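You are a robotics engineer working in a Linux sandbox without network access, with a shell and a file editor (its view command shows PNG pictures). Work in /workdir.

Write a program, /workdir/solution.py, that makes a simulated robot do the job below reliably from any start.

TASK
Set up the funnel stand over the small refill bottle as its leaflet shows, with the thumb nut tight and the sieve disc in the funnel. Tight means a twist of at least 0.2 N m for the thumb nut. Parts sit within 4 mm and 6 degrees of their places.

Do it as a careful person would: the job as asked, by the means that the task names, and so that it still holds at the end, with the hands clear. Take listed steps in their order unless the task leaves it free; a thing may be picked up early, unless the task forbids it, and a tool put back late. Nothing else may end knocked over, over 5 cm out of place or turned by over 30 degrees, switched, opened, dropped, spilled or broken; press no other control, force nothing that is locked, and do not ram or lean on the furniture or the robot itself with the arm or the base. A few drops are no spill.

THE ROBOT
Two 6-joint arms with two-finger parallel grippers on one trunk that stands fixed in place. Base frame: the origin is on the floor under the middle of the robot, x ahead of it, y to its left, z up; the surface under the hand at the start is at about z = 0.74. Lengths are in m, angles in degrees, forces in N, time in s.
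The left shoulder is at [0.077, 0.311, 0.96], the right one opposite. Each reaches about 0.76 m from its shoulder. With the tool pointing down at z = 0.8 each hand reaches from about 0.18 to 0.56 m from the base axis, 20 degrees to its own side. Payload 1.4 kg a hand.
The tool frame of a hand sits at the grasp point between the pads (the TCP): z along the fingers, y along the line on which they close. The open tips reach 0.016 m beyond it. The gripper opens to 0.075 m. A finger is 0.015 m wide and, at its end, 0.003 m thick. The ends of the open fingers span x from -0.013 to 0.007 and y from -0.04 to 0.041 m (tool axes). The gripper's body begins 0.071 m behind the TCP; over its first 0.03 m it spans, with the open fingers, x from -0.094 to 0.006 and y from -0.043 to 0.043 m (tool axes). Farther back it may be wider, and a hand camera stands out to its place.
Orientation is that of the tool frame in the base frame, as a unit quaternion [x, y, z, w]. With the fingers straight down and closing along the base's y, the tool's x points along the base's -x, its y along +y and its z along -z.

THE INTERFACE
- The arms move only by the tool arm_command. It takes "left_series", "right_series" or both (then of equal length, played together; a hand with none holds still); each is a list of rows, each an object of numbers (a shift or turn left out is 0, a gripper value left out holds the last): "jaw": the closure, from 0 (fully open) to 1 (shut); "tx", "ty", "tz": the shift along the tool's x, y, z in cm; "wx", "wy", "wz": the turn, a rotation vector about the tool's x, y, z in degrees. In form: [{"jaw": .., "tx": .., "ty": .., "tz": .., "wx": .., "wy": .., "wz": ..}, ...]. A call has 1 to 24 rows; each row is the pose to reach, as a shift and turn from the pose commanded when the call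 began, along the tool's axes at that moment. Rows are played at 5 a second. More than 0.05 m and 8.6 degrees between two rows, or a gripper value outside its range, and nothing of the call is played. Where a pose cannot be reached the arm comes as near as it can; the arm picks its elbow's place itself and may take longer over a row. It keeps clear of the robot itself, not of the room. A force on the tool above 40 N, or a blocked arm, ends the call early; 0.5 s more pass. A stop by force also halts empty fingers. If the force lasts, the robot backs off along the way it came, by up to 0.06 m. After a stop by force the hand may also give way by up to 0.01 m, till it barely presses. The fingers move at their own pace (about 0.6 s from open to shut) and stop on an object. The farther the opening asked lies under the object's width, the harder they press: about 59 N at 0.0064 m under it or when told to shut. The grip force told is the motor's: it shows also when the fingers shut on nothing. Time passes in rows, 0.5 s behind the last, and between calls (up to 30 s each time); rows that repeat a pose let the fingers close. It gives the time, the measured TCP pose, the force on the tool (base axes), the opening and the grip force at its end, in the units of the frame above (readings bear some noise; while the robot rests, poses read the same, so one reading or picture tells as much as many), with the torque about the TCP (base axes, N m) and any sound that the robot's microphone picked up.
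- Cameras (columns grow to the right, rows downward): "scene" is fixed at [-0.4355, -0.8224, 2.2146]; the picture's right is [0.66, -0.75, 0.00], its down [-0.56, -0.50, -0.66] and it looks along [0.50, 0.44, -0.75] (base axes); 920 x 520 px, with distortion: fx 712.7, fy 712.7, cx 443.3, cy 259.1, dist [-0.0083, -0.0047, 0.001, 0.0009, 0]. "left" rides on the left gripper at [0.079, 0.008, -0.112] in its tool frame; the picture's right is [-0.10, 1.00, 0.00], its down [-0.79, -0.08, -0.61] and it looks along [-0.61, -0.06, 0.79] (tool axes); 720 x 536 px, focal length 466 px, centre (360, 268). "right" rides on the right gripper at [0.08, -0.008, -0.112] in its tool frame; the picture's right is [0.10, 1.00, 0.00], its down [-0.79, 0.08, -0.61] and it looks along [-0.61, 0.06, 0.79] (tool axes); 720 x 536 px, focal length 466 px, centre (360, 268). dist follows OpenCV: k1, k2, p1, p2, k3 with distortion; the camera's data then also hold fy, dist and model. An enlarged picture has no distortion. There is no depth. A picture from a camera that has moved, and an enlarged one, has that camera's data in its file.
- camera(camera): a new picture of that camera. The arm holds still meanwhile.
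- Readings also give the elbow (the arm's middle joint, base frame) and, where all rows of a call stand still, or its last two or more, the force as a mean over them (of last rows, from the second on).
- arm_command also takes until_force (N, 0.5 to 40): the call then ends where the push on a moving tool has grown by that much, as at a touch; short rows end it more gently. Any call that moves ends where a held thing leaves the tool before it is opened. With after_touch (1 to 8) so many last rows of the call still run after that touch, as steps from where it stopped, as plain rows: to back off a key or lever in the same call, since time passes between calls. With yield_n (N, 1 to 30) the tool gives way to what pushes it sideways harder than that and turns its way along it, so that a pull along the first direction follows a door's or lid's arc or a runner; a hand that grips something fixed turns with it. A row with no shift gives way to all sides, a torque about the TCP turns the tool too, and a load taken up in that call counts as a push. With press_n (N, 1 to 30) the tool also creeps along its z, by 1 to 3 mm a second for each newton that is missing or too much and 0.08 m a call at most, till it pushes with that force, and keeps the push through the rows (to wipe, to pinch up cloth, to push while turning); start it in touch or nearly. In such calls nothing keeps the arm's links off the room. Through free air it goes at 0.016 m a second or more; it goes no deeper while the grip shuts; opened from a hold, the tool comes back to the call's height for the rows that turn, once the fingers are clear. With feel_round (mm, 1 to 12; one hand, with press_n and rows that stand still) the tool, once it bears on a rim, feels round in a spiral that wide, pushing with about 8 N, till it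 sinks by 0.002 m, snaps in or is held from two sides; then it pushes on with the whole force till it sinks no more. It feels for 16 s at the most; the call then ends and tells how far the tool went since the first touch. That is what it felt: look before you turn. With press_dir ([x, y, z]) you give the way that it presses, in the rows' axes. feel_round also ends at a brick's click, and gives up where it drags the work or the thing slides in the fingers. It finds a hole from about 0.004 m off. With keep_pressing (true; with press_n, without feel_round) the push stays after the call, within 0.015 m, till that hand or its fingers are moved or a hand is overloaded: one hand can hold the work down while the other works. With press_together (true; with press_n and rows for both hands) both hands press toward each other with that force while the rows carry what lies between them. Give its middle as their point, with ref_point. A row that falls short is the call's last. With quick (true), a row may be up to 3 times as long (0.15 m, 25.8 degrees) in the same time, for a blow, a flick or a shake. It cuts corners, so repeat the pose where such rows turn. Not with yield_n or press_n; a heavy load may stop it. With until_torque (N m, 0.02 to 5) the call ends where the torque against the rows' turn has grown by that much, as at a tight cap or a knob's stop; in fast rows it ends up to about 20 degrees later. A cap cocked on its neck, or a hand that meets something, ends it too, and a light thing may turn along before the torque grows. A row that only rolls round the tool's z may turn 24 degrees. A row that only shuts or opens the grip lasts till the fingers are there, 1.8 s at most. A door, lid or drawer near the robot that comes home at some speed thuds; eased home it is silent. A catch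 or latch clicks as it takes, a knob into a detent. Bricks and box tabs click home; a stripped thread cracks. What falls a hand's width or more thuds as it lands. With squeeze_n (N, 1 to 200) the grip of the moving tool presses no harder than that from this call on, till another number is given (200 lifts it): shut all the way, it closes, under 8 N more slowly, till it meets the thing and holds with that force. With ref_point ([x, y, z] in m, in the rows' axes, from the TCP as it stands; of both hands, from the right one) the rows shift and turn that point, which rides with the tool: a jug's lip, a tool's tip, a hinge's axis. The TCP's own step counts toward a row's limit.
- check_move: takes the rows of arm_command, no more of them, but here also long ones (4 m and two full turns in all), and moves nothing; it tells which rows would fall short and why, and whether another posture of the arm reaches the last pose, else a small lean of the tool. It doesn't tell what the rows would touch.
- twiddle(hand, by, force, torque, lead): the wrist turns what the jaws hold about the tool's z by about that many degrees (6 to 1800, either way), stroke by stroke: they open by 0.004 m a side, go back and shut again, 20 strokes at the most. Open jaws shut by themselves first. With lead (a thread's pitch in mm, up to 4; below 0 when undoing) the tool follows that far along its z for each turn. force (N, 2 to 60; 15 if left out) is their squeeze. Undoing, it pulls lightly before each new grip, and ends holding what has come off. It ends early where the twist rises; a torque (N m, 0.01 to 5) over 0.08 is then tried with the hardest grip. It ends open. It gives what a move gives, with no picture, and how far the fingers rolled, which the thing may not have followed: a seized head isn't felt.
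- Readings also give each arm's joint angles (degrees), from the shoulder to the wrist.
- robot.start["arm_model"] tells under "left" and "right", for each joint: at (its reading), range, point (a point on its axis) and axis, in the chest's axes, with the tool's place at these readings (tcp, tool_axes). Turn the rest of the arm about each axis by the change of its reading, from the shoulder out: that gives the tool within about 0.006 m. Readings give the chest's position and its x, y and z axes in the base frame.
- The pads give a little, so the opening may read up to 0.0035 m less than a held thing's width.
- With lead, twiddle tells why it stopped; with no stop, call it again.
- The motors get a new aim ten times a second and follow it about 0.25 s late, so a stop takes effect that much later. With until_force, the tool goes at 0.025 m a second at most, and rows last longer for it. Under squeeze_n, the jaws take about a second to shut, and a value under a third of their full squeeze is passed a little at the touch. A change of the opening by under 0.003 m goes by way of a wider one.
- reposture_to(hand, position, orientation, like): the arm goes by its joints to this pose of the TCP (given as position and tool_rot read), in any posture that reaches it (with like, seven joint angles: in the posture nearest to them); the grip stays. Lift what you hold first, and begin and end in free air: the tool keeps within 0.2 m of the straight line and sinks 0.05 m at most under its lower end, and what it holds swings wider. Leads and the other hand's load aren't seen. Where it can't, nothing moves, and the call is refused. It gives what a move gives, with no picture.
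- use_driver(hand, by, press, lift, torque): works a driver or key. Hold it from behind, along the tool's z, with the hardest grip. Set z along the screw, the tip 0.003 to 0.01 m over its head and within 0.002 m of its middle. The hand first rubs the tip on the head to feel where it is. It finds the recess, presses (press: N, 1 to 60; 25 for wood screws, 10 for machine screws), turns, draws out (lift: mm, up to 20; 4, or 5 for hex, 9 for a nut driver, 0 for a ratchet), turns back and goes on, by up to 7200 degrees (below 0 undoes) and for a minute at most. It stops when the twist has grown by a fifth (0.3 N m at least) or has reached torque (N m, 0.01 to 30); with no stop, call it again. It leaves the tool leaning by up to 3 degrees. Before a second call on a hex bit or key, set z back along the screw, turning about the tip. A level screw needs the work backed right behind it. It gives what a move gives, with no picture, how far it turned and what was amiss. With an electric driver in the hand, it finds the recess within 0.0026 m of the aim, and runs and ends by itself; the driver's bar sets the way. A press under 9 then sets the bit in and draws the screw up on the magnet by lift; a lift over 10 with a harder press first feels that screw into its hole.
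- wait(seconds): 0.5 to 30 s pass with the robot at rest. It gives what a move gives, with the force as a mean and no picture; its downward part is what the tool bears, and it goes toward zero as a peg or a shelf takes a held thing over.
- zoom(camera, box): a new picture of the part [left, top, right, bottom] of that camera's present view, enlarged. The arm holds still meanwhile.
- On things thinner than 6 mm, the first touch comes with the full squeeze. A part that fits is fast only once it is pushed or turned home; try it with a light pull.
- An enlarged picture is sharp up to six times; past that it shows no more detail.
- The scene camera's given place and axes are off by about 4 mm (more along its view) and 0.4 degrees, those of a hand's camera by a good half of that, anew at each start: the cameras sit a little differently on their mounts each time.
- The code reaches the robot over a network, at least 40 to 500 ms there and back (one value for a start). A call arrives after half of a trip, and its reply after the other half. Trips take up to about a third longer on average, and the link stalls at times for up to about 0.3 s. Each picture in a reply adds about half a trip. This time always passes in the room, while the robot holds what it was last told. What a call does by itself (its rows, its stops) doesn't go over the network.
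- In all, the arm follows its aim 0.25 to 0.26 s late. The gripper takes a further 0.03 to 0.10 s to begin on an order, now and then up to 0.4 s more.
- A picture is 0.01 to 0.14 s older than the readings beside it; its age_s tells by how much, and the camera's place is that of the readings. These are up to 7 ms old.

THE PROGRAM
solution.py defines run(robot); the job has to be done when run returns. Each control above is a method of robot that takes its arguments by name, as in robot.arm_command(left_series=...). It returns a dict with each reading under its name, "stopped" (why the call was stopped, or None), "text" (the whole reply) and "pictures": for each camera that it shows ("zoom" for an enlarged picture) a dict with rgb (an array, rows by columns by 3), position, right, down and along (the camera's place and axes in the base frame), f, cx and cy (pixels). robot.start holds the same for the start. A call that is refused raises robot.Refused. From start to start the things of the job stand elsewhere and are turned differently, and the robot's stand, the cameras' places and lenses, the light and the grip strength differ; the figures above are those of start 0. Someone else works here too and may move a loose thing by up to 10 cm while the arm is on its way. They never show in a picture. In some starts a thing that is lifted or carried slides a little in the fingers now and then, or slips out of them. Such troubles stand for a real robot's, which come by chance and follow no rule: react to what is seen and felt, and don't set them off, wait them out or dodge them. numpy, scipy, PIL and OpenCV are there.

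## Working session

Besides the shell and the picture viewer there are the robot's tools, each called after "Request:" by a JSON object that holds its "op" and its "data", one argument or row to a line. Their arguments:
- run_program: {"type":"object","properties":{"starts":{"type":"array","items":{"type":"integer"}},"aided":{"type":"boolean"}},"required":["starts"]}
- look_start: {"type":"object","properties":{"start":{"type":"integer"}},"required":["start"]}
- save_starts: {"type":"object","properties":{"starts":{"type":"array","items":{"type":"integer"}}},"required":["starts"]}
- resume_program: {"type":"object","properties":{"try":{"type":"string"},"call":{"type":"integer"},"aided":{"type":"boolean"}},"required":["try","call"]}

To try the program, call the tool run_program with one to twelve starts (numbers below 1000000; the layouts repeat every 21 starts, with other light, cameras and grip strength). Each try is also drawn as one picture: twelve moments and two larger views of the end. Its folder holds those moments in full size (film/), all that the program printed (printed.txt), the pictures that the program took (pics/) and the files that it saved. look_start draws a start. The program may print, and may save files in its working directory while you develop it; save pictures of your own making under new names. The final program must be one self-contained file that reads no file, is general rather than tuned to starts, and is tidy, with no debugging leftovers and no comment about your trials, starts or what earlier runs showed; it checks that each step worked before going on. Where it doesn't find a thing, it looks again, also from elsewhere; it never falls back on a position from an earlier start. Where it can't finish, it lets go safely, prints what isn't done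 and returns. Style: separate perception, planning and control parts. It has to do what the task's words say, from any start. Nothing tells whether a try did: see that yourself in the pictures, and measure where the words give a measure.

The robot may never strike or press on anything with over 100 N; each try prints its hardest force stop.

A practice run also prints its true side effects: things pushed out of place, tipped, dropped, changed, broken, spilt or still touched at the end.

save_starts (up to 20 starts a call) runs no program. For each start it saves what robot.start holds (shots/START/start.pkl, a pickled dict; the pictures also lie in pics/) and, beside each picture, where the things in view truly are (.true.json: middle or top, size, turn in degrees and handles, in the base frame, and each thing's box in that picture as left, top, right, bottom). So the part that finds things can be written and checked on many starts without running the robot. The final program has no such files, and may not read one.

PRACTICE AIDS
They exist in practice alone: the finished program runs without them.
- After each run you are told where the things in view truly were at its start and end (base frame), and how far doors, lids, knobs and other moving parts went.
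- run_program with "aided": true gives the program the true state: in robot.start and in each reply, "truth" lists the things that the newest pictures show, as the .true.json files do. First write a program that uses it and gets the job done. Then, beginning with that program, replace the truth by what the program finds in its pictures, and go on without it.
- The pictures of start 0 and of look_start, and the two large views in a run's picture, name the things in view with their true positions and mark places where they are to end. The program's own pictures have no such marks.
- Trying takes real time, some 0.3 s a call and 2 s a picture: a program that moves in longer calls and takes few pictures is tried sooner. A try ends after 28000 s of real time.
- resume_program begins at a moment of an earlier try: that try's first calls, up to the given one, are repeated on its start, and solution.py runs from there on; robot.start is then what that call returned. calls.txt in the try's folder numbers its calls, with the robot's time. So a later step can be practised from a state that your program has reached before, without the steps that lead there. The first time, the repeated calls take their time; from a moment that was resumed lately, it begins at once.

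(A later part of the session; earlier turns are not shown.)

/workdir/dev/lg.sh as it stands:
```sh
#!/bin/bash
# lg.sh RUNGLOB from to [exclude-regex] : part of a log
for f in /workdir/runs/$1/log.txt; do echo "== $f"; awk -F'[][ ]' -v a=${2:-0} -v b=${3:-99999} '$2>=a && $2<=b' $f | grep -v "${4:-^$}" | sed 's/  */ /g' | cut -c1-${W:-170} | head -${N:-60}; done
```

```bash
cd /workdir; cat dev/src/55_transfers.py; cat dev/src/60_control.py dev/src/65_contact.py
```

```text
# ======================================================================================
# Planning: how to take a part so that it can also be put where it belongs
# ======================================================================================

BACK_OFF = pose([0, 0, -0.06])
LEANS = np.arange(-180, 180, 7.5) * DEG
LAYOVER_COST = 1.2


@dataclass
class Transfer:
    side: str
    grip: Grip
    hold: np.ndarray        # the tool's pose in the part's frame
    start: np.ndarray       # the part's pose, turned as it is to be taken
    berth: Berth            # where it is to be left
    cost: float


def holds(part, grip):
    """Tool poses in a part's frame that put the pads, and nothing else, on a grip; and their costs."""
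    rotations = np.concatenate([tool_turn(yaw * DEG, LEANS) for yaw in grip.yaws])
    tools = pose((np.array(grip.point) - grip.depth * rotations[..., 2]) * MM, rotations)
    balls = hand_balls(grip.opening * MM)
    room = ((Obstacle(part.bulk).distance(carry(tools, balls[:, :3])) - balls[:, 3]) / balls[:, 4]).min(-1)
    return tools[room > 0], grip.cost + 3 * np.maximum(1 - room[room > 0], 0) ** 2


def handling_strain(space, part, berths, grasps):
    """The strain of each grasp on each twin of a part at each berth, with coming, going, lifting and turning."""
    frames = np.array([berth.frame for berth in berths])[:, None] @ part.twins()
    tools = frames @ grasps[:, None, None]
    lean, slant = np.arcsin(tools[..., 2, 0].clip(-1, 1)), tools[..., 2, 1]
    strain = np.where((tools[..., 2, 2] < 0.3) & (abs(slant) < 0.6), 0, np.inf)
    hovers = np.multiply.outer([[berth.hover] for berth in berths], Z)
    variants = [(1, tools), (0.6, tools @ BACK_OFF), (0.6, shifted(tools, hovers))]
    strokes = np.array([[berth.seat.stroke * DEG] for berth in berths])
    if strokes.any():
        variants += [(1, frames @ spin(sign * strokes) @ grasps[:, None, None]) for sign in (1, -1)]
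    for weight, variant in variants:
        able = np.isfinite(strain)
        if able.any():
            strain[able] = np.maximum(strain[able], weight * space.strain(variant[able]))
    return strain + 0.15 * (lean / (20 * DEG) + 1) ** 2 + 8 * slant ** 2


def table_berths(part, obstacles):
    """Ways to leave a part on the table, at free spots within easy reach: on the left, in the middle and on the right."""
    spots = table_grid(0.02).reshape(-1, 3)
    spots = spots[(spots[:, 0] > 0.26) & (spots[:, 0] < 0.54) & (spots[:, 1] > -0.5) & (spots[:, 1] < 0.33)]
    room = np.min([obstacle.distance(spots + height * Z) for obstacle in obstacles[1:] for height in (0.01, 0.07)], 0)
    merit = np.minimum(room - part.shape.radius, 0.08) - 0.15 * abs(spots[:, 0] - 0.38)
    free, berths = room > part.shape.radius + 0.01, []
    for y in (0, 0.2, -0.25) * 3:
        if free.any():
            spot = spots[free][(merit - 0.3 * abs(spots[:, 1] - y))[free].argmax()]
            berths += [Berth(shifted(frame, spot * [1, 1, 0])) for rest in part.layovers for frame in part.lying(rest, 30 * DEG)]
            free &= norm(spots - spot, axis=1) > 0.1
    return berths


def plan_transfer(rig, part, start, goals, layovers, obstacles, variety):
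    """The first leg of the easiest way from a berth to one of the goals, with up to two layovers; or None.

    Variety is a random cost on the holds, so that one that has failed is not chosen again and again.
    """
    berths, options, tables = [start, *goals, *layovers], [], []
    for side, grip in itertools.product(SIDES, part.grips):
        grasps, costs = holds(part, grip)
        strain = handling_strain(Space(rig, side, obstacles, grip.opening * MM), part, berths, grasps)
        costs += np.random.default_rng(int(100 * variety)).uniform(0, variety, len(costs))
        tables.append(strain + costs[:, None, None] / 2)
        options += [(side, grip, grasp) for grasp in grasps]
    strain = np.concatenate(tables)
    least = strain.min(-1)
    onward = np.r_[np.inf, np.zeros(len(goals)), np.full(len(layovers), np.inf)]
    for _ in range(2):
        further = (least + (least + onward).min(1, keepdims=True)).min(0) + LAYOVER_COST
        onward[1:] = np.minimum(onward, further)[1:]
    totals = least[:, :1] + least + onward
    option, target = np.unravel_index(totals.argmin(), totals.shape)
    if np.isinf(totals[option, target]):
        return None
    side, grip, grasp = options[option]
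    starts, ends = (berth.frame @ part.twins() for berth in (start, berths[target]))
    sweep = effort(joints_for(side, starts @ grasp)[:, None], joints_for(side, ends @ grasp))
    twin = (strain[option, 0, :, None] + strain[option, target] + 0.5 * sweep).min(1).argmin()
    return Transfer(side, grip, grasp, starts[twin], berths[target], totals[option, target])


def plan_putting(space, tool, load, berths):
    """Of these berths the easiest for a part as it is held, turned as it is to be left; None if none will do."""
    if not berths:
        return None
    strain = handling_strain(space, load.part, berths, inv(load.frame)[None] @ pose(-0.005 * Z))[0]
    frames = np.array([berth.frame for berth in berths])[:, None] @ load.part.twins()
    strain += 0.5 * effort(joints_for(space.side, frames @ inv(load.frame)), joints_for(space.side, tool))
    berth, twin = np.unravel_index(strain.argmin(), strain.shape)
    return Berth(frames[berth, twin], berths[berth].seat) if np.isfinite(strain.min()) else None


def plan_retreat(space, tool):
    """Where to draw an open hand back to: straight behind it, unless the joints or the room call for another way."""
    ways = np.array([(60, 0), (50, 10), (40, 25), (25, 40), (40, 0), (0, 50), (25, 0)]) * MM
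    ends = np.array([shifted(tool @ pose(-back * Z), up * Z) for back, up in ways])
    return ends[(np.minimum(space.strain(ends), 9) + 0.5 * np.arange(len(ends))).argmin()]


def lies_over(upper, upper_frame, part, frame):
    """Whether a thing is in the way of lifting a part."""
    points = carry(frame, part_balls(part)[:, :3]) + np.multiply.outer(np.arange(0.012, 0.07, 0.01), Z)[:, None]
    return Obstacle(upper.bulk, upper_frame).distance(points).min() < 0.008


def easiest_corner(space, mouth, load):
    """The corner of a square hole over which the held post can best be leant."""
    corners = np.array([[1, 1, 0], [1, -1, 0], [-1, 1, 0], [-1, -1, 0]]) @ mouth[:3, :3].T
    frames = np.array([[tilted_in(mouth, corner, 10, 3, height) for height in (16, -2)] for corner in corners])
    outward = unit((mouth[:3, 3] - shoulder(space.side)) * [1, 1, 0])
    return corners[(space.strain(frames @ inv(load.frame)).max(1) - 0.1 * corners @ outward).argmin()]


def stroke_ends(space, frame, load):
    """How far the held nut can be turned back and on from a pose without strain."""
    ends = []
    for sign in (1, -1):
        angles = sign * np.arange(25, 61, 5) * DEG
        easy = np.cumprod(space.strain(frame @ spin(angles) @ inv(load.frame)) < space.strain(frame @ inv(load.frame)) + 0.15)
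        ends.append(angles[max(0, easy.sum() - 1)])
    return ends


def tilted_in(mouth, corner, tilt, inset, height):
    """The post's pose when it leans over a corner of its foot, with that corner inset and raised by so many mm."""
    swing = unit(np.cross(Z, corner)) * tilt * DEG
    return shifted(pivoted(mouth, mouth[:3, 3] + 0.008 * corner, swing), (height * Z - inset * corner) * MM)


def parking(place, part):
    """Berths off the stand where a part can be left: its seat in the holder, and places on the table."""
    return place.berths(part, [HOLDER_SEATS]), table_berths(part, obstacles_in(place))


def plan_move(place, part, goals, variety, *ignored):
    """The first transfer on a loose part's way to one of the goals; None if there is no way."""
    start, obstacles = place.whereabouts(part), obstacles_in(place, part, *ignored)
    transfer = plan_transfer(place.rig, part, start, goals, [], obstacles, variety)
    if transfer is None or transfer.cost > 2 + variety / 4:
        transfer = plan_transfer(place.rig, part, start, goals, sum(parking(place, part), []), obstacles, variety)
    return transfer


def plan_step(place, part, variety):
    """The part to move next and how, for this one to come on the stand: itself, or one that is in its way.

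    The transfer is None if there is no way.
    """
    frame, goals = place.loose[part], place.berths(part, [STAND_SEATS])
    others = [thing for thing in place.loose if thing.grips and thing is not part]
    blockers = [thing for thing in others if lies_over(thing, place.loose[thing], part, frame)]
    transfer = None if blockers else plan_move(place, part, goals, variety)
    if not blockers and (transfer is None or transfer.cost > 3.3 + variety):
        for thing in others:
            if min(norm(place.loose[thing][:2, 3] - end[:2, 3]) for end in (frame, goals[0].frame)) < 0.17:
                eased = plan_move(place, part, goals, variety, thing)
                if eased and (transfer is None or eased.cost < transfer.cost - 1):
                    blockers.append(thing)
    for thing in blockers:
        for berths in filter(None, parking(place, thing)):
            aside = plan_move(place, thing, berths, variety)
            if aside:
                return thing, aside
    return part, transfer


# ======================================================================================
# Control: moving an arm to true poses
# ======================================================================================

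@dataclass
class Load:
    part: Part
    grip: Grip
    frame: np.ndarray       # the part's pose in the tool's frame
    origin: Berth           # where it was taken


class Arm:
    """One arm. Rows count from the last commanded pose, so that is tracked, as is its lead over the tool."""

    def __init__(self, robot, rig, side):
        self.robot, self.rig, self.side = robot, rig, side
        self.note(robot.start)
        self.command, self.lead = self.reading, np.zeros(6)
        self.load, self.shut = None, False

    def note(self, reply):
        side = self.side
        self.reading = read_tool(reply, side)
        self.width, self.torque = reply[side + "_grip_width"], np.array(reply[side + "_wrist_torque"])

    @property
    def tool(self):
        return self.rig.true_tool(self.side, self.reading)

    @property
    def held(self):
        """The pose of the part in the hand."""
        return self.tool @ self.load.frame

    def commands_for(self, tools, push):
        """Commands for true poses, allowing for friction; push is a force for the held part's foot to exert."""
        joints = self.rig.joints(self.side, np.asarray(tools))
        moves = np.diff(joints, axis=0, prepend=joints_for(self.side, self.reading)[None]) / (0.15 * DEG)
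        drags = list(itertools.accumulate(moves, lambda drag, move: np.clip(drag + move, -1, 1), initial=0))
        offsets = FRICTION * drags[1:]
        if push is not None:
            points, axes, reading = chain(self.side, joints)
            foot = (reading @ self.load.frame)[:, None, :3, 3]
            offsets += dot(np.cross(axes, foot - points), np.reshape(push, (-1, 1, 3))) / STIFFNESS
        return [nudged(reading, self.lead) for reading in chain(self.side, joints + offsets)[2]]

    def rows(self, commands):
        steps = (gap(inv(self.command) @ command, pose()) for command in commands)
        return [dict(zip(("tx", "ty", "tz", "wx", "wy", "wz"), np.r_[step[:3] * 100, step[3:] / DEG].tolist()))
                for step in steps]

    def send(self, commands, width=None, **options):
        """Play up to 24 commanded poses. Returns why the arm stopped early, or None."""
        rows = self.rows(commands)
        if width is not None:
            rows[0]["jaw"], self.shut = float(np.clip(1 - width / OPEN, 0, 1)), width == 0
        try:
            reply = self.robot.arm_command(**{self.side + "_series": rows}, **options)
        except self.robot.Refused as refusal:
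            raise Setback(f"the {self.side} arm refused a move ({refusal})")
        self.note(reply)
        stopped = reply["stopped"] or ("out of reach" if "out of reach" in reply["text"] else None)
        self.command = self.reading if stopped else commands[-1]
        if self.load and self.shut and (self.width < 0.4 * self.load.grip.width * MM or "left the tool" in str(stopped)):
            name, self.load = self.load.part.name, None
            raise Setback(f"the {name} is no longer in the fingers")
        return stopped

    def follow(self, tools, width=None, push=None, **options):
        """Go through true poses. Returns why the arm stopped early, or None."""
        commands, last = [], self.command
        for command in self.commands_for(tools, push):
            commands.extend(straight(last, command, 0.04, 8.4 * DEG))
            last = command
        for first in range(0, len(commands), 24):
            stopped = self.send(commands[first:first + 24], width, **options)
            if stopped:
                return stopped
        return None

    def miss(self, goal):
        """From the tool to a goal, measured at the foot of what it holds."""
        held = self.load.frame if self.load else pose()
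        return gap(goal @ held, self.tool @ held)

    def learn(self, goal, gain=0.6):
        """Add to the command's lead what the tool, in free air, is off its goal."""
        limit = np.r_[[0.025] * 3, [3 * DEG] * 3]
        self.lead = np.clip(self.lead + gain * gap(goal, self.tool), -limit, limit)

    def travel(self, tools, width=None):
        """Go through free air."""
        stopped = self.follow(tools, width)
        miss = gap(tools[-1], self.tool)
        if stopped or norm(miss[:3]) > 0.025 or norm(miss[3:]) > 4 * DEG:
            self.command, self.lead = self.reading, np.zeros(6)
            raise Setback(f"the {self.side} arm did not get through ({stopped or 'it fell short'})")
        self.learn(tools[-1])

    def line(self, goal, step=0.015):
        self.travel(straight(self.tool, goal, step))

    def settle(self, goal, within=1.2 * MM, tries=5):
        """Work against sag and friction until the tool is at its goal."""
        for _ in range(tries):
            if norm(self.miss(goal)[:3]) < within:
                break
            self.travel([goal])

    def carry(self, frames, **options):
        """Take the held part through poses. Returns why the arm stopped early, or None."""
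        return self.follow(np.asarray(frames) @ inv(self.load.frame), **options)

    def take(self, part, grip, origin):
        """Note that the fingers have shut on a part, which centres it between them."""
        frame = inv(self.tool) @ origin.frame
        self.load = Load(part, grip, shifted(frame, -Y * carry(frame, np.array(grip.point) * MM)[1]), origin)

    def grip(self, width, squeeze=200):
        return self.send([self.command] * 3, width, squeeze_n=squeeze)


# ======================================================================================
# Control: seating a held part. The arm is soft and feels no small forces, so contact shows by position.
# ======================================================================================

SNUG, TIGHT = 0.25, 0.5     # N m as read; the joints' friction is in it, so it is well over what is asked for
THREAD_START, PITCH = 7, 1  # mm: how far over its seat the nut meets the thread, and how far it sinks in a turn


def height_over(arm, frame):
    return gap(arm.held, frame)[2] / MM


def descend(arm, frame, heights):
    """Lower the held part to heights in mm over a pose, making up for sag on the way."""
    for height in heights:
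        arm.line(shifted(frame, height * MM * Z) @ inv(arm.load.frame), 0.006)


def sink(arm, frame, floor, slack):
    """Let the held part down to floor mm over a pose, in small circles that widen where it catches.

    Returns whether it got there, or to within slack mm of it.
    """
    catches = 0
    while catches < 5:
        height, rows = height_over(arm, frame), np.arange(1, 21 if catches else 11)
        heights = np.maximum(height - 1.5 * rows, max(floor - 1, height - (2 if catches else 15)))
        radii = (0.8 + min(1.2 * catches, 3.6) if catches else 0.6) * np.sqrt(np.sin(np.pi * rows / len(rows)).clip(0))
        offsets = np.c_[radii * np.cos(1.3 * rows), radii * np.sin(1.3 * rows), heights] * MM
        if arm.carry(shifted(frame, offsets), push=-1.0 * Z if catches else None):
            return False
        left = height_over(arm, frame) - floor
        catches = catches + 1 if height - floor - left < 1 else 0
        if left < 1 or (left < slack and catches > 1):
            return True
    return False


def enter_by_corner(arm, mouth, corner):
    """Start the sharp-edged post into a square hole: low corner first, over into the hole's corner, then upright."""
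    descend(arm, tilted_in(mouth, corner, 10, 3, 0), [16, 12, 8, 5, 2])
    arm.carry([tilted_in(mouth, corner, 10, 3, height) for height in (0, -1, -2, -2, -2)],
              push=np.outer([0.2, 0.4, 0.6, 0.8, 1], -Z))
    arm.carry([tilted_in(mouth, corner, 10, inset, -2) for inset in (2, 1, 0, 0, -0.3, 0, -0.3, 0)],
              push=np.outer([0, 0, 0, 0.25, 0.5, 0.8, 0.8, 0.8], corner) - Z)
    arm.carry([tilted_in(mouth, corner, tilt, 0, 0.4 * tilt - 6) for tilt in (9, 8, 7, 6, 5, 4, 3, 2, 1, 0, 0)],
              push=0.5 * corner - 1.2 * Z)


def twist(arm, point, angle):
    """Turn what the hand holds about an upright axis, a degree at a time, until it has followed by an angle."""
    start = arm.tool
    for step in np.arange(1, 16) * np.sign(angle) * DEG:
        arm.follow([pivoted(start, point, step * Z)] * 2)
        if gap(arm.tool, start)[5] / angle > 1 or abs(arm.torque[2]) > 2 * TIGHT:
            return


class Screwing:
    """Turns the held nut down its stud, in strokes between two angles about its seat.

    The hand's camera measures each new grip, since fingers that reach too low would drag the ring arm round.
    """

    def __init__(self, arm, place, seat, first, last):
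        self.arm, self.place, self.axis, self.first, self.last = arm, place, seat, first, last
        self.grip, frame = arm.load.grip, arm.load.frame
        self.hold = inv(shifted(frame, self.grip.depth * MM * Z - carry(frame, np.array(self.grip.point) * MM)))
        self.measure()

    @property
    def angle(self):
        return gap(self.arm.tool @ inv(self.hold), self.axis)[5]

    def measure(self):
        self.place.check_load(self.arm)
        self.axis = pose(self.arm.held[:3, 3], self.axis[:3, :3])
        self.taken = inv(self.axis @ spin(self.angle)) @ self.arm.tool

    def arc(self, end, step):
        """The nut's poses from the present angle to another."""
        return self.axis @ spin(np.linspace(self.angle, end, int(abs(end - self.angle) / step) + 2)[1:])

    def run_down(self):
        """A brisk stroke. Returns whether the nut has met resistance."""
        return bool(self.arm.follow(self.arc(self.last, 7 * DEG) @ self.taken, push=-1.0 * Z, until_torque=SNUG))

    def tighten(self):
        """A stroke in small steps, with the twist read after each. Returns whether the nut is tight."""
        for tool in self.arc(self.last, 5 * DEG) @ self.taken:
            self.arm.follow([tool] * 2, push=-1.0 * Z)
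            if self.arm.torque[2] > TIGHT:
                return True
        return False

    def regrip(self):
        """Let go of the nut, swing back and take it again; lower, if the fingers miss it."""
        arm = self.arm
        arm.follow([arm.tool])
        arm.load = None
        for _ in range(3):
            arm.grip(0.042)
            nuts = self.arc(self.first, 8 * DEG)
            arm.follow(nuts @ self.hold)
            arm.settle(nuts[-1] @ self.hold, 1.5 * MM, 3)
            arm.grip(0)
            if self.grip.fits(arm.width):
                arm.take(NUT, self.grip, Berth(nuts[-1]))
                return self.measure()
            self.axis = shifted(self.axis, -2 * MM * Z)
        raise Setback("the fingers keep missing the thumb nut")

    def drive(self):
        """Returns whether the nut came tight. That must show in two grips, since a finger might have met something."""
        proofs = 0
        for _ in range(int((THREAD_START / PITCH + 4) * 2 * np.pi / (self.first - self.last))):
            proofs = proofs + 1 if (proofs or self.run_down()) and self.tighten() else 0
            if proofs == 2:
                return True
            self.regrip()
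        return False
```

```bash
cd /workdir; W=200 dev/lg.sh '036_start111' 480 540 'carry\|descend'; W=200 N=25 dev/lg.sh '036_start102' 40 90 'carry\|descend\|base\|find'
```

```text
== /workdir/runs/036_start111/log.txt
[485 934s] TEXT ['stopped in row 2 (left hand): the held thing left the tool; the commanded pose is now the measured one']
[488 938s] PRINT Setback: the thumb nut is no longer in the fingers.
[488 938s] MOVE cpu 79
[488 938s] TAKE thumb nut left 0 lean 45 cost 0.5 -> post
[490 940s] examine thumb nut 0.79/1.00 0.80/1.00 0.49/1.00 ('at', [558.0, 6.0, 935.0], 'tilt', 0, 'd', [0.2, -2.4, 2.7, 0.1, -0.1, 0.0]) T:[0.57, 0.009, 0.94] y-55.0 t0 d67
[492 942s] examine thumb nut 0.79/1.00 0.80/1.00 0.49/1.00 ('at', [557.0, 7.0, 934.0], 'tilt', 0, 'd', [-0.9, 0.5, -0.4, 0.0, -0.0, 0.0]) T:[0.57, 0.009, 0.94] y-55.0 t0 d68
[496 946s] load |47 [0. 0. 0. 0. 0. 0.] w 25.5 d69
[496 946s] screw 40 -45
[497 947s] TEXT ['stopped in row 3 (left hand): the torque grew by the amount asked; the commanded pose is now the measured one']
[497 947s] run_down True 4 axis [557.5 7.1 934.3] hand [-0.4 2.8 0.5] grip [ 0.7 -0.1 0.6] M -0.19 w 25.4 N 0.94 -58.0 A -88.0 0 P 2.0
[503 954s] tighten True 24 axis [557.5 7.1 934.3] hand [-0.1 3.7 -0.7] grip [ 0.7 -0.1 0.6] M 0.60 w 25.3 N 0.94 -71.0 A -92.0 0 P -2.0
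[511 963s] load |41 |41 |80 |78 |50 |73 |39 |31 [ 0.6 0.5 -2.5 -0. 1.6 0. ] w 25.2 d70
[514 966s] tighten True 11 axis [555.2 7.6 935.6] hand [ 0.1 3.2 -0.7] grip [ 3. -0.4 -0.1] M 0.58 w 25.3 N 0.94 -73.0 A -92.0 0 P -2.0
[514 966s] screwed True
[521 976s] left 0.82/0.15 0.78/0.90 [-0.9 -0.7 0.8 0.6 -0.5 -0. ] d71
[521 976s] right 0.63/0.13 0.78/0.93 [ 0.7 -1.7 1.3 0.4 0.1 -0. ] d72
[521 976s] scene 0.69/0.37 0.86/0.32 [ 0.5 0.5 0.5 0. -0.2 0. ] d73
[521 976s] gauge thumb nut [ 0.2 -0.2 0.4 0.4 -0.1 0. ] sd 1.8 T:[0.57, 0.01, 0.94] y-72.0 t0
[521 976s] MOVE cpu 80
[525 988s] right 0.74/0.65 0.84/0.79 [-0.4 0.5 1.4 0.8 0.5 -0.5] d74
[525 988s] gauge ring arm [-0.4 0.5 1.2 0.6 0.4 -0.6] sd 2.5 T:[0.569, -0.048, 0.927] y-91.0 t0
[525 988s] ring [ 0.5 0.4 1.2 0.4 -0.6 -0.6] T:[0.569, -0.048, 0.927] y-91.0 t0 T:[0.57, 0.01, 0.853] y-1.0 t0
[525 988s] MOVE cpu 81
[525 988s] TAKE funnel left 0 lean 60 cost 1.2 -> ring arm
[529 1002s] examine funnel 0.79/0.78 0.76/0.78 ('at', [599.0, 204.0, 760.0], 'tilt', 0, 'd', [-4.7, -0.5, 0.2, -0.2, 0.0, -0.0]) T:[0.616, 0.203, 0.797] y-40.0 t0 d75
[531 1003s] examine funnel 0.80/0.81 0.78/0.81 ('at', [600.0, 206.0, 760.0], 'tilt', 0, 'd', [1.2, 2.6, 0.2, 0.2, -0.2, -0.0]) T:[0.616, 0.203, 0.797] y-40.0 t0 d76
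[537 1010s] grip w 56.2 miss [-0. -1.1 0. ] shift [-0.5 0.5 -0.1 -0.1 0.2 0.3]
[539 1012s] load |87 [-0.2 1.2 -1.5 -0.1 0.5 0.1] w 56.2 d77
== /workdir/runs/036_start102/log.txt
[53 184s] MOVE cpu 42
[55 193s] MOVED cup [0.306, -0.076, 0.749] -> [0.268, -0.05, 0.749] tilt 0 yaw -132.0 -137.0
[56 193s] MOVED cup [0.268, -0.05, 0.749] -> [0.265, -0.047, 0.749] tilt 0 yaw -137.0 -137.0
[56 193s] examine drip cup 0.65/1.00 0.65/1.00 0.62/1.00 ('at', [258.0, -44.0, 740.0], 'tilt', 0, 'd', [-39.8, 29.2, -0.1, 0.0, 0.3, -0.0]) T:[0.265, -0.047, 0.749] y-137.0 t0 d1
[56 193s] PRINT Setback: the drip cup is not where it was.
[56 193s] MOVE cpu 43
[57 199s] MOVED cup [0.265, -0.047, 0.749] -> [0.228, -0.021, 0.749] tilt 0 yaw -137.0 -139.0
[61 211s] examine drip cup 0.77/0.94 0.76/0.94 0.75/0.96 ('at', [217.0, -18.0, 740.0], 'tilt', 0, 'd', [-40.2, 26.3, 0.1, -0.2, 0.2, 0.0]) T:[0.228, -0.021, 0.749] y-139.0 t0 d2
[61 211s] PRINT Setback: the drip cup is not where it was.
[61 211s] MOVE cpu 45
[66 230s] examine drip cup 0.73/0.64 0.75/0.61 0.86/0.45 ('at', [221.0, -18.0, 741.0], 'tilt', 0, 'd', [3.2, 0.2, 0.9, 0.2, -0.4, -0.0]) T:[0.228, -0.021, 0.749] y-139.0 t0 d3
[68 231s] examine drip cup 0.73/0.56 0.77/0.50 0.91/0.36 ('at', [222.0, -18.0, 741.0], 'tilt', 0, 'd', [1.7, -0.5, 0.0, 0.0, -0.0, -0.0]) T:[0.228, -0.021, 0.749] y-139.0 t0 d4
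[71 236s] grip w 56.8 miss [ 0.3 0.2 -0.1] shift [-0.6 -0.8 0.2 -0. 0.2 0.1]
[73 237s] load |63 [ 0.9 0.2 -0.4 -0.1 -2.9 -0. ] w 56.8 d5
[80 253s] load |65 72 43 |65 72 43 |65 72 44 |54 36 34 |50 31 40 |53 36 35 |39 26 34 |45 25 30 [-1.2 -0.6 0.3 -0.3 1.4 -0. ] w 56.8 d6
[80 253s] right 0.77/0.33 0.66/0.91 [ 1.2 -2.4 -2.2 -0.1 0.2 -0. ] d7
[80 253s] left 0.72/0.67 0.70/0.60 [ 2.1 1. -4.3 -1.2 0.7 0. ] d8
[80 253s] scene 0.62/0.64 0.45/0.82 [-0.1 -3. 1. -0.4 -2.9 -0. ] d9
[80 253s] gauge drip cup [ 1.1 -2.2 -2.7 -0.8 0.4 0. ] sd 0.5 T:[0.468, -0.088, 0.794] y131.0 t3
[86 262s] insert True
```

```bash
cd /workdir; cat dev/src/10_geometry.py dev/src/50_planning.py; cat dev/build.sh; awk 'length>120{print FILENAME": "FNR": "length}' dev/src/*.py
```

```text
"""Set up the funnel stand over the refill bottle, in the order of its leaflet.

Perception fits the known shapes of the kit to the cameras' pictures. Planning chooses hands, holds,
routes and places to look from. Control moves the soft arms and seats the parts with a light touch.
The job at the end ties these together; it looks before each grasp and after each release.
"""
import itertools
from contextlib import suppress
from dataclasses import dataclass, replace

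import cv2
import numpy as np
from numpy.linalg import inv, norm
from scipy.spatial.transform import Rotation

MM = 1e-3
DEG = np.pi / 180
TABLE = 0.74
X, Y, Z = np.eye(3)


class Setback(Exception):
    """A step did not work out. It may be tried again."""


# ======================================================================================
# Geometry: poses are 4 x 4 matrices, small changes of pose are (shift, rotation vector)
# ======================================================================================

def turn(vector):
    vector = np.asarray(vector, float)
    return Rotation.from_rotvec(vector.reshape(-1, 3)).as_matrix().reshape(vector.shape + (3,))


def turn_vector(rotation):
    return Rotation.from_matrix(rotation).as_rotvec()


def pose(place=(0, 0, 0), rotation=np.eye(3)):
    place = np.asarray(place, float)
    frame = np.zeros(np.broadcast_shapes(place.shape[:-1], rotation.shape[:-2]) + (4, 4))
    frame[..., :3, :3], frame[..., :3, 3], frame[..., 3, 3] = rotation, place, 1
    return frame


def spin(angle):
    return pose(rotation=turn(np.multiply.outer(angle, Z)))


def shifted(frame, shift):
    return pose(shift) @ frame


def nudged(frame, change):
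    return pose(frame[:3, 3] + change[..., :3], turn(change[..., 3:]) @ frame[:3, :3])


def gap(frame, origin):
    """The change that takes origin to frame."""
    return np.r_[frame[:3, 3] - origin[:3, 3], turn_vector(frame[:3, :3] @ origin[:3, :3].T)]


def carry(frame, points):
    """Points given in a frame (or in each of many), expressed outside it."""
    points = np.asarray(points, float)
    moved = np.atleast_2d(points) @ np.swapaxes(frame[..., :3, :3], -1, -2) + frame[..., None, :3, 3]
    return moved[..., 0, :] if points.ndim == 1 else moved


def unit(vectors):
    return vectors / (norm(vectors, axis=-1, keepdims=True) + 1e-15)


def dot(a, b):
    return (a * b).sum(-1)


def angle_between(a, b):
    return np.arccos(np.clip(dot(unit(a), unit(b)), -1, 1))


def both(rotation):
    """A rotation that acts on both halves of a change of pose."""
    return np.kron(np.eye(2), rotation)


def belief(shifts_mm, turns_deg, axes=np.eye(3)):
    """The information matrix of a pose that is known this well along and about the axes."""
    spread = np.r_[np.ones(3) * shifts_mm * MM, np.ones(3) * turns_deg * DEG]
    return both(axes) @ np.diag(spread ** -2) @ both(axes).T


def loosened(information, floor):
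    """Information after an error that is known as well as floor has been added."""
    return information - information @ np.linalg.solve(information + floor, information)


def seen_at(information, lever):
    """Information about a pose, for a point of the same body from which lever leads to its origin."""
    transport = np.eye(6)
    transport[:3, 3:] = np.cross(np.eye(3), lever).T
    return transport.T @ information @ transport


def pivoted(frame, point, vector):
    return pose(point, turn(vector)) @ pose(-point) @ frame


def tool_turn(yaw, lean):
    """Tool axes with level closing line, the fingers leaning from straight down toward yaw."""
    return turn(np.multiply.outer(yaw, Z)) @ turn(np.multiply.outer(-lean, Y)) @ np.diag([-1., 1, -1])


def along(start, end):
    """A pose at start whose z leads to end."""
    return pose(start, turn(unit(np.cross(Z, end - start) + 1e-9 * X) * angle_between(Z, end - start)))


def straight(start, end, step=0.02, step_angle=5 * DEG):
    """Evenly spaced poses after start, up to end."""
    change = gap(end, start)
    count = int(max(1, np.ceil(norm(change[:3]) / step), np.ceil(norm(change[3:]) / step_angle)))
    return nudged(start, np.outer(np.arange(1, count + 1) / count, change))


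# ======================================================================================
# Shapes: surfaces whose edges can be looked for in pictures (sizes in mm)
# ======================================================================================

def turned(profile, x=0, sides=40):
    """A round surface. Rows: radius, height, rounding, how plainly that edge shows."""
    angles = np.arange(sides) * 2 * np.pi / sides
    circle = np.c_[np.cos(angles), np.sin(angles)] / np.cos(np.pi / sides)
    rings = [np.c_[circle * r + (x, 0), np.full(sides, z)] for r, z, *_ in profile]
    return np.array(rings) * MM, [row[2:] for row in profile], (0, 0)


def squared(profile, x=0, rounding=0, y=0):
    """A four-sided surface. Rows: half length, half width, height, rounding, plainness."""
    corners = np.array([[1, 1], [-1, 1], [-1, -1], [1, -1]])
    rings = [np.c_[corners * (a, b) + (x, y), np.full(4, z)] for a, b, z, *_ in profile]
    return np.array(rings) * MM, [row[3:] for row in profile], (rounding, 1)


def block(half_x, half_y, bottom, top, x=0, rounding=0, foot=1, y=0):
    return squared([(0, 0, bottom, 0, 0), (half_x, half_y, bottom, rounding, foot),
                    (half_x, half_y, top, rounding, 1), (0, 0, top, 0, 0)], x, rounding, y)


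def spread_along(starts, ends, step):
    """Points spread over line segments, as the segment's number and the share of its length."""
    counts = np.maximum(1, np.round(norm(ends - starts, axis=1) / step)).astype(int)
    rank = np.arange(counts.sum()) - np.repeat(np.cumsum(counts) - counts, counts)
    return np.repeat(np.arange(len(counts)), counts), (rank + 0.5) / np.repeat(counts, counts)


class Shape:
    """A solid. An edge with a plainness below zero counts only against the background."""

    def __init__(self, *surfaces):
        faces, edges = [], []
        for rings, ring_marks, side_marks in surfaces:
            following = np.roll(rings, -1, 1)
            quads = np.stack([rings[:-1], following[:-1], following[1:], rings[1:]], 2)
            normals = unit(np.cross(quads[:, :, 2] - quads[:, :, 0], quads[:, :, 3] - quads[:, :, 1]))
            faces.append(quads.reshape(-1, 4, 3))
            ones = np.ones((rings.shape[1], 1))
            for i in range(len(rings) - 1):
                if i:
                    edges.append(np.hstack([rings[i], following[i], normals[i - 1], normals[i], ones * ring_marks[i]]))
                if rings[i, 0, 2] != rings[i + 1, 0, 2]:
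                    edges.append(np.hstack([rings[i], rings[i + 1], normals[i], np.roll(normals[i], 1, 0),
                                            ones * side_marks]))
        self.faces, self.edges = np.concatenate(faces), np.vstack(edges)
        corners = self.faces.reshape(-1, 3)
        self.middle = (corners.min(0) + corners.max(0)) / 2
        self.radius = norm(corners - self.middle, axis=1).max()

    def facing(self, eye):
        """The faces that are turned toward eye, as seen from there, and their normals."""
        faces = self.faces - eye
        normals = np.cross(faces[:, 2] - faces[:, 0], faces[:, 3] - faces[:, 1])
        front = dot(normals, faces[:, 0]) < 0
        return faces[front], normals[front]

    def contour(self, eye, step):
        """Points on the edges that show from eye, with their directions and weights."""
        sight = eye - (self.edges[:, :3] + self.edges[:, 3:6]) / 2
        first, second = dot(self.edges[:, 6:9], sight), dot(self.edges[:, 9:12], sight)
        outer = first * second < 0
        shown = outer | ((self.edges[:, 13] > 0) & (first > 0) & (second > 0))
        edges, outer = self.edges[shown], outer[shown]
        which, share = spread_along(edges[:, :3], edges[:, 3:6], step)
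        start, end, side_a, side_b, marks = np.split(edges[which], [3, 6, 9, 12], 1)
        outer, rounding, plainness = outer[which], marks[:, :1] * MM, marks[:, 1]
        sharp, along = start + (end - start) * share[:, None], unit(end - start)
        outward, grazing = unit(side_a + side_b), unit(np.cross(along, eye - sharp))
        outward[outer] = (grazing * np.sign(dot(grazing, outward))[:, None])[outer]
        points = sharp + rounding * (outward - (side_a + side_b) / (1 + dot(side_a, side_b))[:, None])
        weights = np.where(outer, np.where(plainness < 0, -plainness, np.maximum(plainness, 0.7)), 0.7 * plainness)
        seen = ~self.hides(eye, sharp)
        return points[seen], along[seen], weights[seen]

    def hides(self, eye, points):
        rays = points - eye
        hidden = norm(np.cross(unit(rays), self.middle - eye), axis=1) < self.radius
        if hidden.any():
            rays, (faces, normals) = rays[hidden], self.facing(eye)
            behind = (rays - 0.3 * MM * unit(rays)) @ normals.T < dot(normals, faces[:, 0])
            for i in range(4):
                behind &= rays @ np.cross(faces[:, i], faces[:, (i + 1) % 4]).T <= 0
            hidden[hidden] = behind.any(1)
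        return hidden


class Lines:
    """Edges that show from any side, such as print."""

    def __init__(self, *lines):
        self.starts = np.vstack([line[:-1] for line in lines]) * MM
        self.ends = np.vstack([line[1:] for line in lines]) * MM
        self.middle = self.starts.mean(0)

    def contour(self, eye, step):
        which, share = spread_along(self.starts, self.ends, step)
        span = (self.ends - self.starts)[which]
        return self.starts[which] + span * share[:, None], unit(span), np.ones(len(which))


class Obstacle:
    """A rough solid of rounded prisms: x, bottom, top, half length, half width, corner radius."""

    def __init__(self, bulk, frame=pose(), padding=0.0):
        self.bulk, self.back, self.padding = np.array(bulk, float) * MM, inv(frame), padding

    def distance(self, points):
        x, y, z = np.moveaxis(points @ self.back[:3, :3].T + self.back[:3, 3], -1, 0)
        nearest = np.inf
        for middle, bottom, top, half_x, half_y, corner in self.bulk:
            flat = beyond(abs(x - middle) - half_x + corner, abs(y) - half_y + corner) - corner
            nearest = np.minimum(nearest, beyond(flat, np.maximum(bottom - z, z - top)))
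        return nearest - self.padding


def beyond(a, b):
    """Signed distance from a corner, given those from its two sides."""
    return np.sqrt(np.maximum(a, 0) ** 2 + np.maximum(b, 0) ** 2) + np.minimum(np.maximum(a, b), 0)


# ======================================================================================
# Planning: free space and routes
# ======================================================================================

def rod(start, end, radius_mm):
    return Obstacle([drum(radius_mm, -radius_mm, norm(end - start) / MM + radius_mm)], along(start, end))


SURROUNDINGS = [
    Obstacle([brick(2000, 2000, 0, TABLE / MM)]),
    Obstacle([brick(*PLATFORM), drum(90, 0, 790), drum(60, 860, 1600, -40)]),
    *(Obstacle([drum(75, 860, 1020)], pose(shoulder(side) * [1, 1, 0])) for side in SIDES),
    Obstacle([brick(2000, 500, 0, 2000)], pose([0, 1.08, 0])),
    Obstacle([brick(2000, 500, 0, 2000)], pose([0, -1.26, 0])),
]
# Where the tallest things may stand, for as long as they have not been found.
UNEXPLORED = [Obstacle([brick(1000, 1000, 0, 945, 1170), brick(500, 1000, 0, 1010, 1060)])]
RESTING_JOINTS = {side: np.array([25 * sign, -12, 98, 72, 0, 0]) * DEG for side, sign in SIDES.items()}


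def hand_balls(width):
    """Balls that cover the hand: centre, radius, and the gap that is comfortable around each."""
    balls = []
    for z, back, thick in ((16, -6, 3), (8, -11, 3.5), (-2, -18, 5), (-16, -27, 7), (-33, -45, 15), (-48, -94, 30)):
        xs = np.linspace(back, 7, 2 + (7 - back) // 22)
        for x, y, sign in itertools.product(xs, (0, thick) if thick > 4 else (thick,), (1, -1)):
            balls.append([x, sign * (width / MM / 2 + y), z, 0, 1 + (16 - z) / 10])
    balls += [[x, y, -75, 17, 10] for x in (-80, -56, -32, -8) for y in (-36, -12, 12, 36)]
    balls += [[-44, 0, z, 38, 15] for z in (-110, -145, -180)]
    balls += [[86, 0, -124, 21, 12], [50, 0, -125, 13, 12], [15, 0, -125, 13, 12]]
    return np.array(balls) * MM


def part_balls(part):
    """Points on the surface of a part, in the form of hand_balls."""
    points = []
    for x, bottom, top, half_x, half_y, corner in part.bulk:
        rim = np.array([[1, 1], [1, 0], [1, -1], [0, -1], [-1, -1], [-1, 0], [-1, 1], [0, 1]], float)
        rim = (unit(rim) if corner else rim) * [half_x, half_y] + [x, 0]
        points += [[*xy, z, 0, 3] for xy in rim for z in np.linspace(bottom, top, 2 + int(top - bottom) // 40)]
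    return np.array(points) * MM


def effort(joints, others):
    """About how far the arm sweeps between postures, in metres."""
    return norm((joints - others) * [0.45, 0.45, 0.35, 0.2, 0.2, 0.12], axis=-1)


class Space:
    """The room that one arm has, with its fingers this far open and perhaps a part in them."""

    def __init__(self, rig, side, obstacles, width=OPEN, load=None):
        self.rig, self.side, self.obstacles = rig, side, obstacles
        balls = hand_balls(width)
        if load:
            held = part_balls(load.part)
            balls = np.vstack([balls, np.c_[carry(load.frame, held[:, :3]), held[:, 3:]]])
        self.centres = balls[:, :3]
        self.radii = np.r_[balls[:, 3], 0.048, np.full(9, 0.045)]
        self.comfort = np.r_[balls[:, 4], np.full(10, 0.02)]

    def gaps(self, joints):
        """The distance of each ball of the arm from the nearest obstacle."""
        points, axes, tool = self.rig.links(self.side, joints)
        shares = np.linspace(0, 1, 7)[:, None]
        arm = [points[..., 4:5, :] + 0.07 * axes[..., 4:5, :], (points[..., 3:4, :] + points[..., 4:5, :]) / 2,
               points[..., 2:3, :] * shares + points[..., 3:4, :] * (1 - shares),
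               0.75 * points[..., 2:3, :] + 0.25 * points[..., 1:2, :]]
        centres = np.concatenate([carry(tool, self.centres), *arm], -2)
        return np.min([obstacle.distance(centres) for obstacle in self.obstacles], 0) - self.radii

    def strain(self, tools):
        """How tight each pose is for joints and room: 0 is easy, infinite is not possible."""
        joints = self.rig.joints(self.side, tools).reshape(-1, 6)
        margin, strain = joint_margin(joints), np.full(len(joints), np.inf)
        able = margin > 1.5 * DEG
        if able.any():
            room = (self.gaps(joints[able]) / self.comfort).min(-1)
            strain[able] = np.where(room > 0, 3 * np.maximum(1 - room, 0) ** 2, np.inf)
            strain[able] += 2 * np.maximum(1 - margin[able] / (18 * DEG), 0) ** 2
            strain[able] += np.clip((STEADY_ELBOW - joints[able, 2]) / (10 * DEG), 0, 1.4) ** 2
        return strain.reshape(tools.shape[:-2])

    def route(self, start, goal, wanted=0.025):
        """Tool poses that lead from start to goal, well clear of everything; None if there are none."""
        rng = np.random.default_rng(0)
        stops = [start, goal] + [shifted(end, height * Z - inward * unit((end[:3, 3] - shoulder(self.side)) * [1, 1, 0]))
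                                 for end in (start, goal)
                                 for height, inward in ((0.04, 0), (0.09, 0.01), (0.16, 0.04), (0.07, 0.07), (0.25, 0.08))]
        for _ in range(24):
            between = nudged(start, gap(goal, start) * rng.uniform())
            between[:3, 3] = [*(between[:2, 3] + rng.normal([-0.05, 0], 0.08)), rng.uniform(0.9, 1.2)]
            stops.append(between)
        stops = np.array(stops)
        joints = self.rig.joints(self.side, stops)
        if joint_margin(joints[1]) < 0:
            return None
        near_ends = self.gaps(joints[:2]) - 0.002

        def clear(postures):
            travel = norm(self.rig.links(self.side, postures)[2][:, None, :3, 3] - stops[:2, :3, 3], axis=-1)
            needed = np.minimum(wanted, (near_ends.min(-1) + 0.25 * travel).min(-1))
            return self.gaps(postures).min(-1) > needed

        usable = clear(joints) & (joint_margin(joints) > 3 * DEG)
        lengths = effort(joints[:, None], joints)
        between = [i for i in np.flatnonzero(usable) if i > 1]
        options = [(0, *via, 1) for count in range(3) for via in itertools.permutations(between, count)]
        options.sort(key=lambda way: lengths[way[:-1], way[1:]].sum() + 0.05 * len(way))
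        legs = {}
        for way in options:
            for a, b in zip(way, way[1:]):
                if (a, b) not in legs:
                    postures = np.linspace(joints[a], joints[b], 2 + int(lengths[a, b] / 0.02))[1:]
                    legs[a, b] = postures if clear(postures).all() else None
                if legs[a, b] is None:
                    break
            else:
                postures = np.vstack([np.vstack([legs[leg], legs[leg][-1]]) for leg in zip(way, way[1:])])
                return self.rig.links(self.side, postures)[2]
        return None


HAND_BULK = [brick(10, 42, -15, 16, -3), brick(30, 55, -45, -15, -22), brick(52, 70, -90, -45, -44),
             drum(34, -205, -90, -44), brick(60, 20, -142, -108, 42)]


def arm_obstacles(rig, side, tool):
    points, axes, _ = rig.links(side, rig.joints(side, tool))
    return [Obstacle(HAND_BULK, tool, 0.01), rod(points[1], points[2], 55), rod(points[2], points[3], 55),
            rod(points[3], points[4], 50), rod(points[4], points[4] + 0.06 * axes[4], 55)]


def obstacles_in(place, *but):
    return SURROUNDINGS + [Obstacle(part.bulk, frame) for part, frame in place.others(*but).items()]
#!/bin/bash
# usage: dev/build.sh [extra files...]  -> solution.py and dev/sol.py
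cd /workdir; cat dev/src/*.py > dev/sol.py; cat dev/sol.py "$@" > solution.py; python3 -m py_compile solution.py
dev/src/20_parts.py: 242: 122
dev/src/20_parts.py: 252: 123
dev/src/20_parts.py: 284: 136
dev/src/30_vision.py: 75: 121
dev/src/30_vision.py: 136: 121
dev/src/30_vision.py: 161: 124
dev/src/30_vision.py: 197: 121
dev/src/30_vision.py: 210: 128
dev/src/35_rig.py: 98: 125
dev/src/40_workplace.py: 105: 123
dev/src/50_planning.py: 89: 121
dev/src/50_planning.py: 91: 123
dev/src/52_looks.py: 8: 122
dev/src/55_transfers.py: 50: 122
dev/src/55_transfers.py: 59: 129
dev/src/55_transfers.py: 130: 126
dev/src/60_control.py: 67: 121
dev/src/70_handling.py: 20: 122
dev/src/70_handling.py: 173: 121
dev/src/70_handling.py: 229: 121
dev/src/70_handling.py: 266: 131
```

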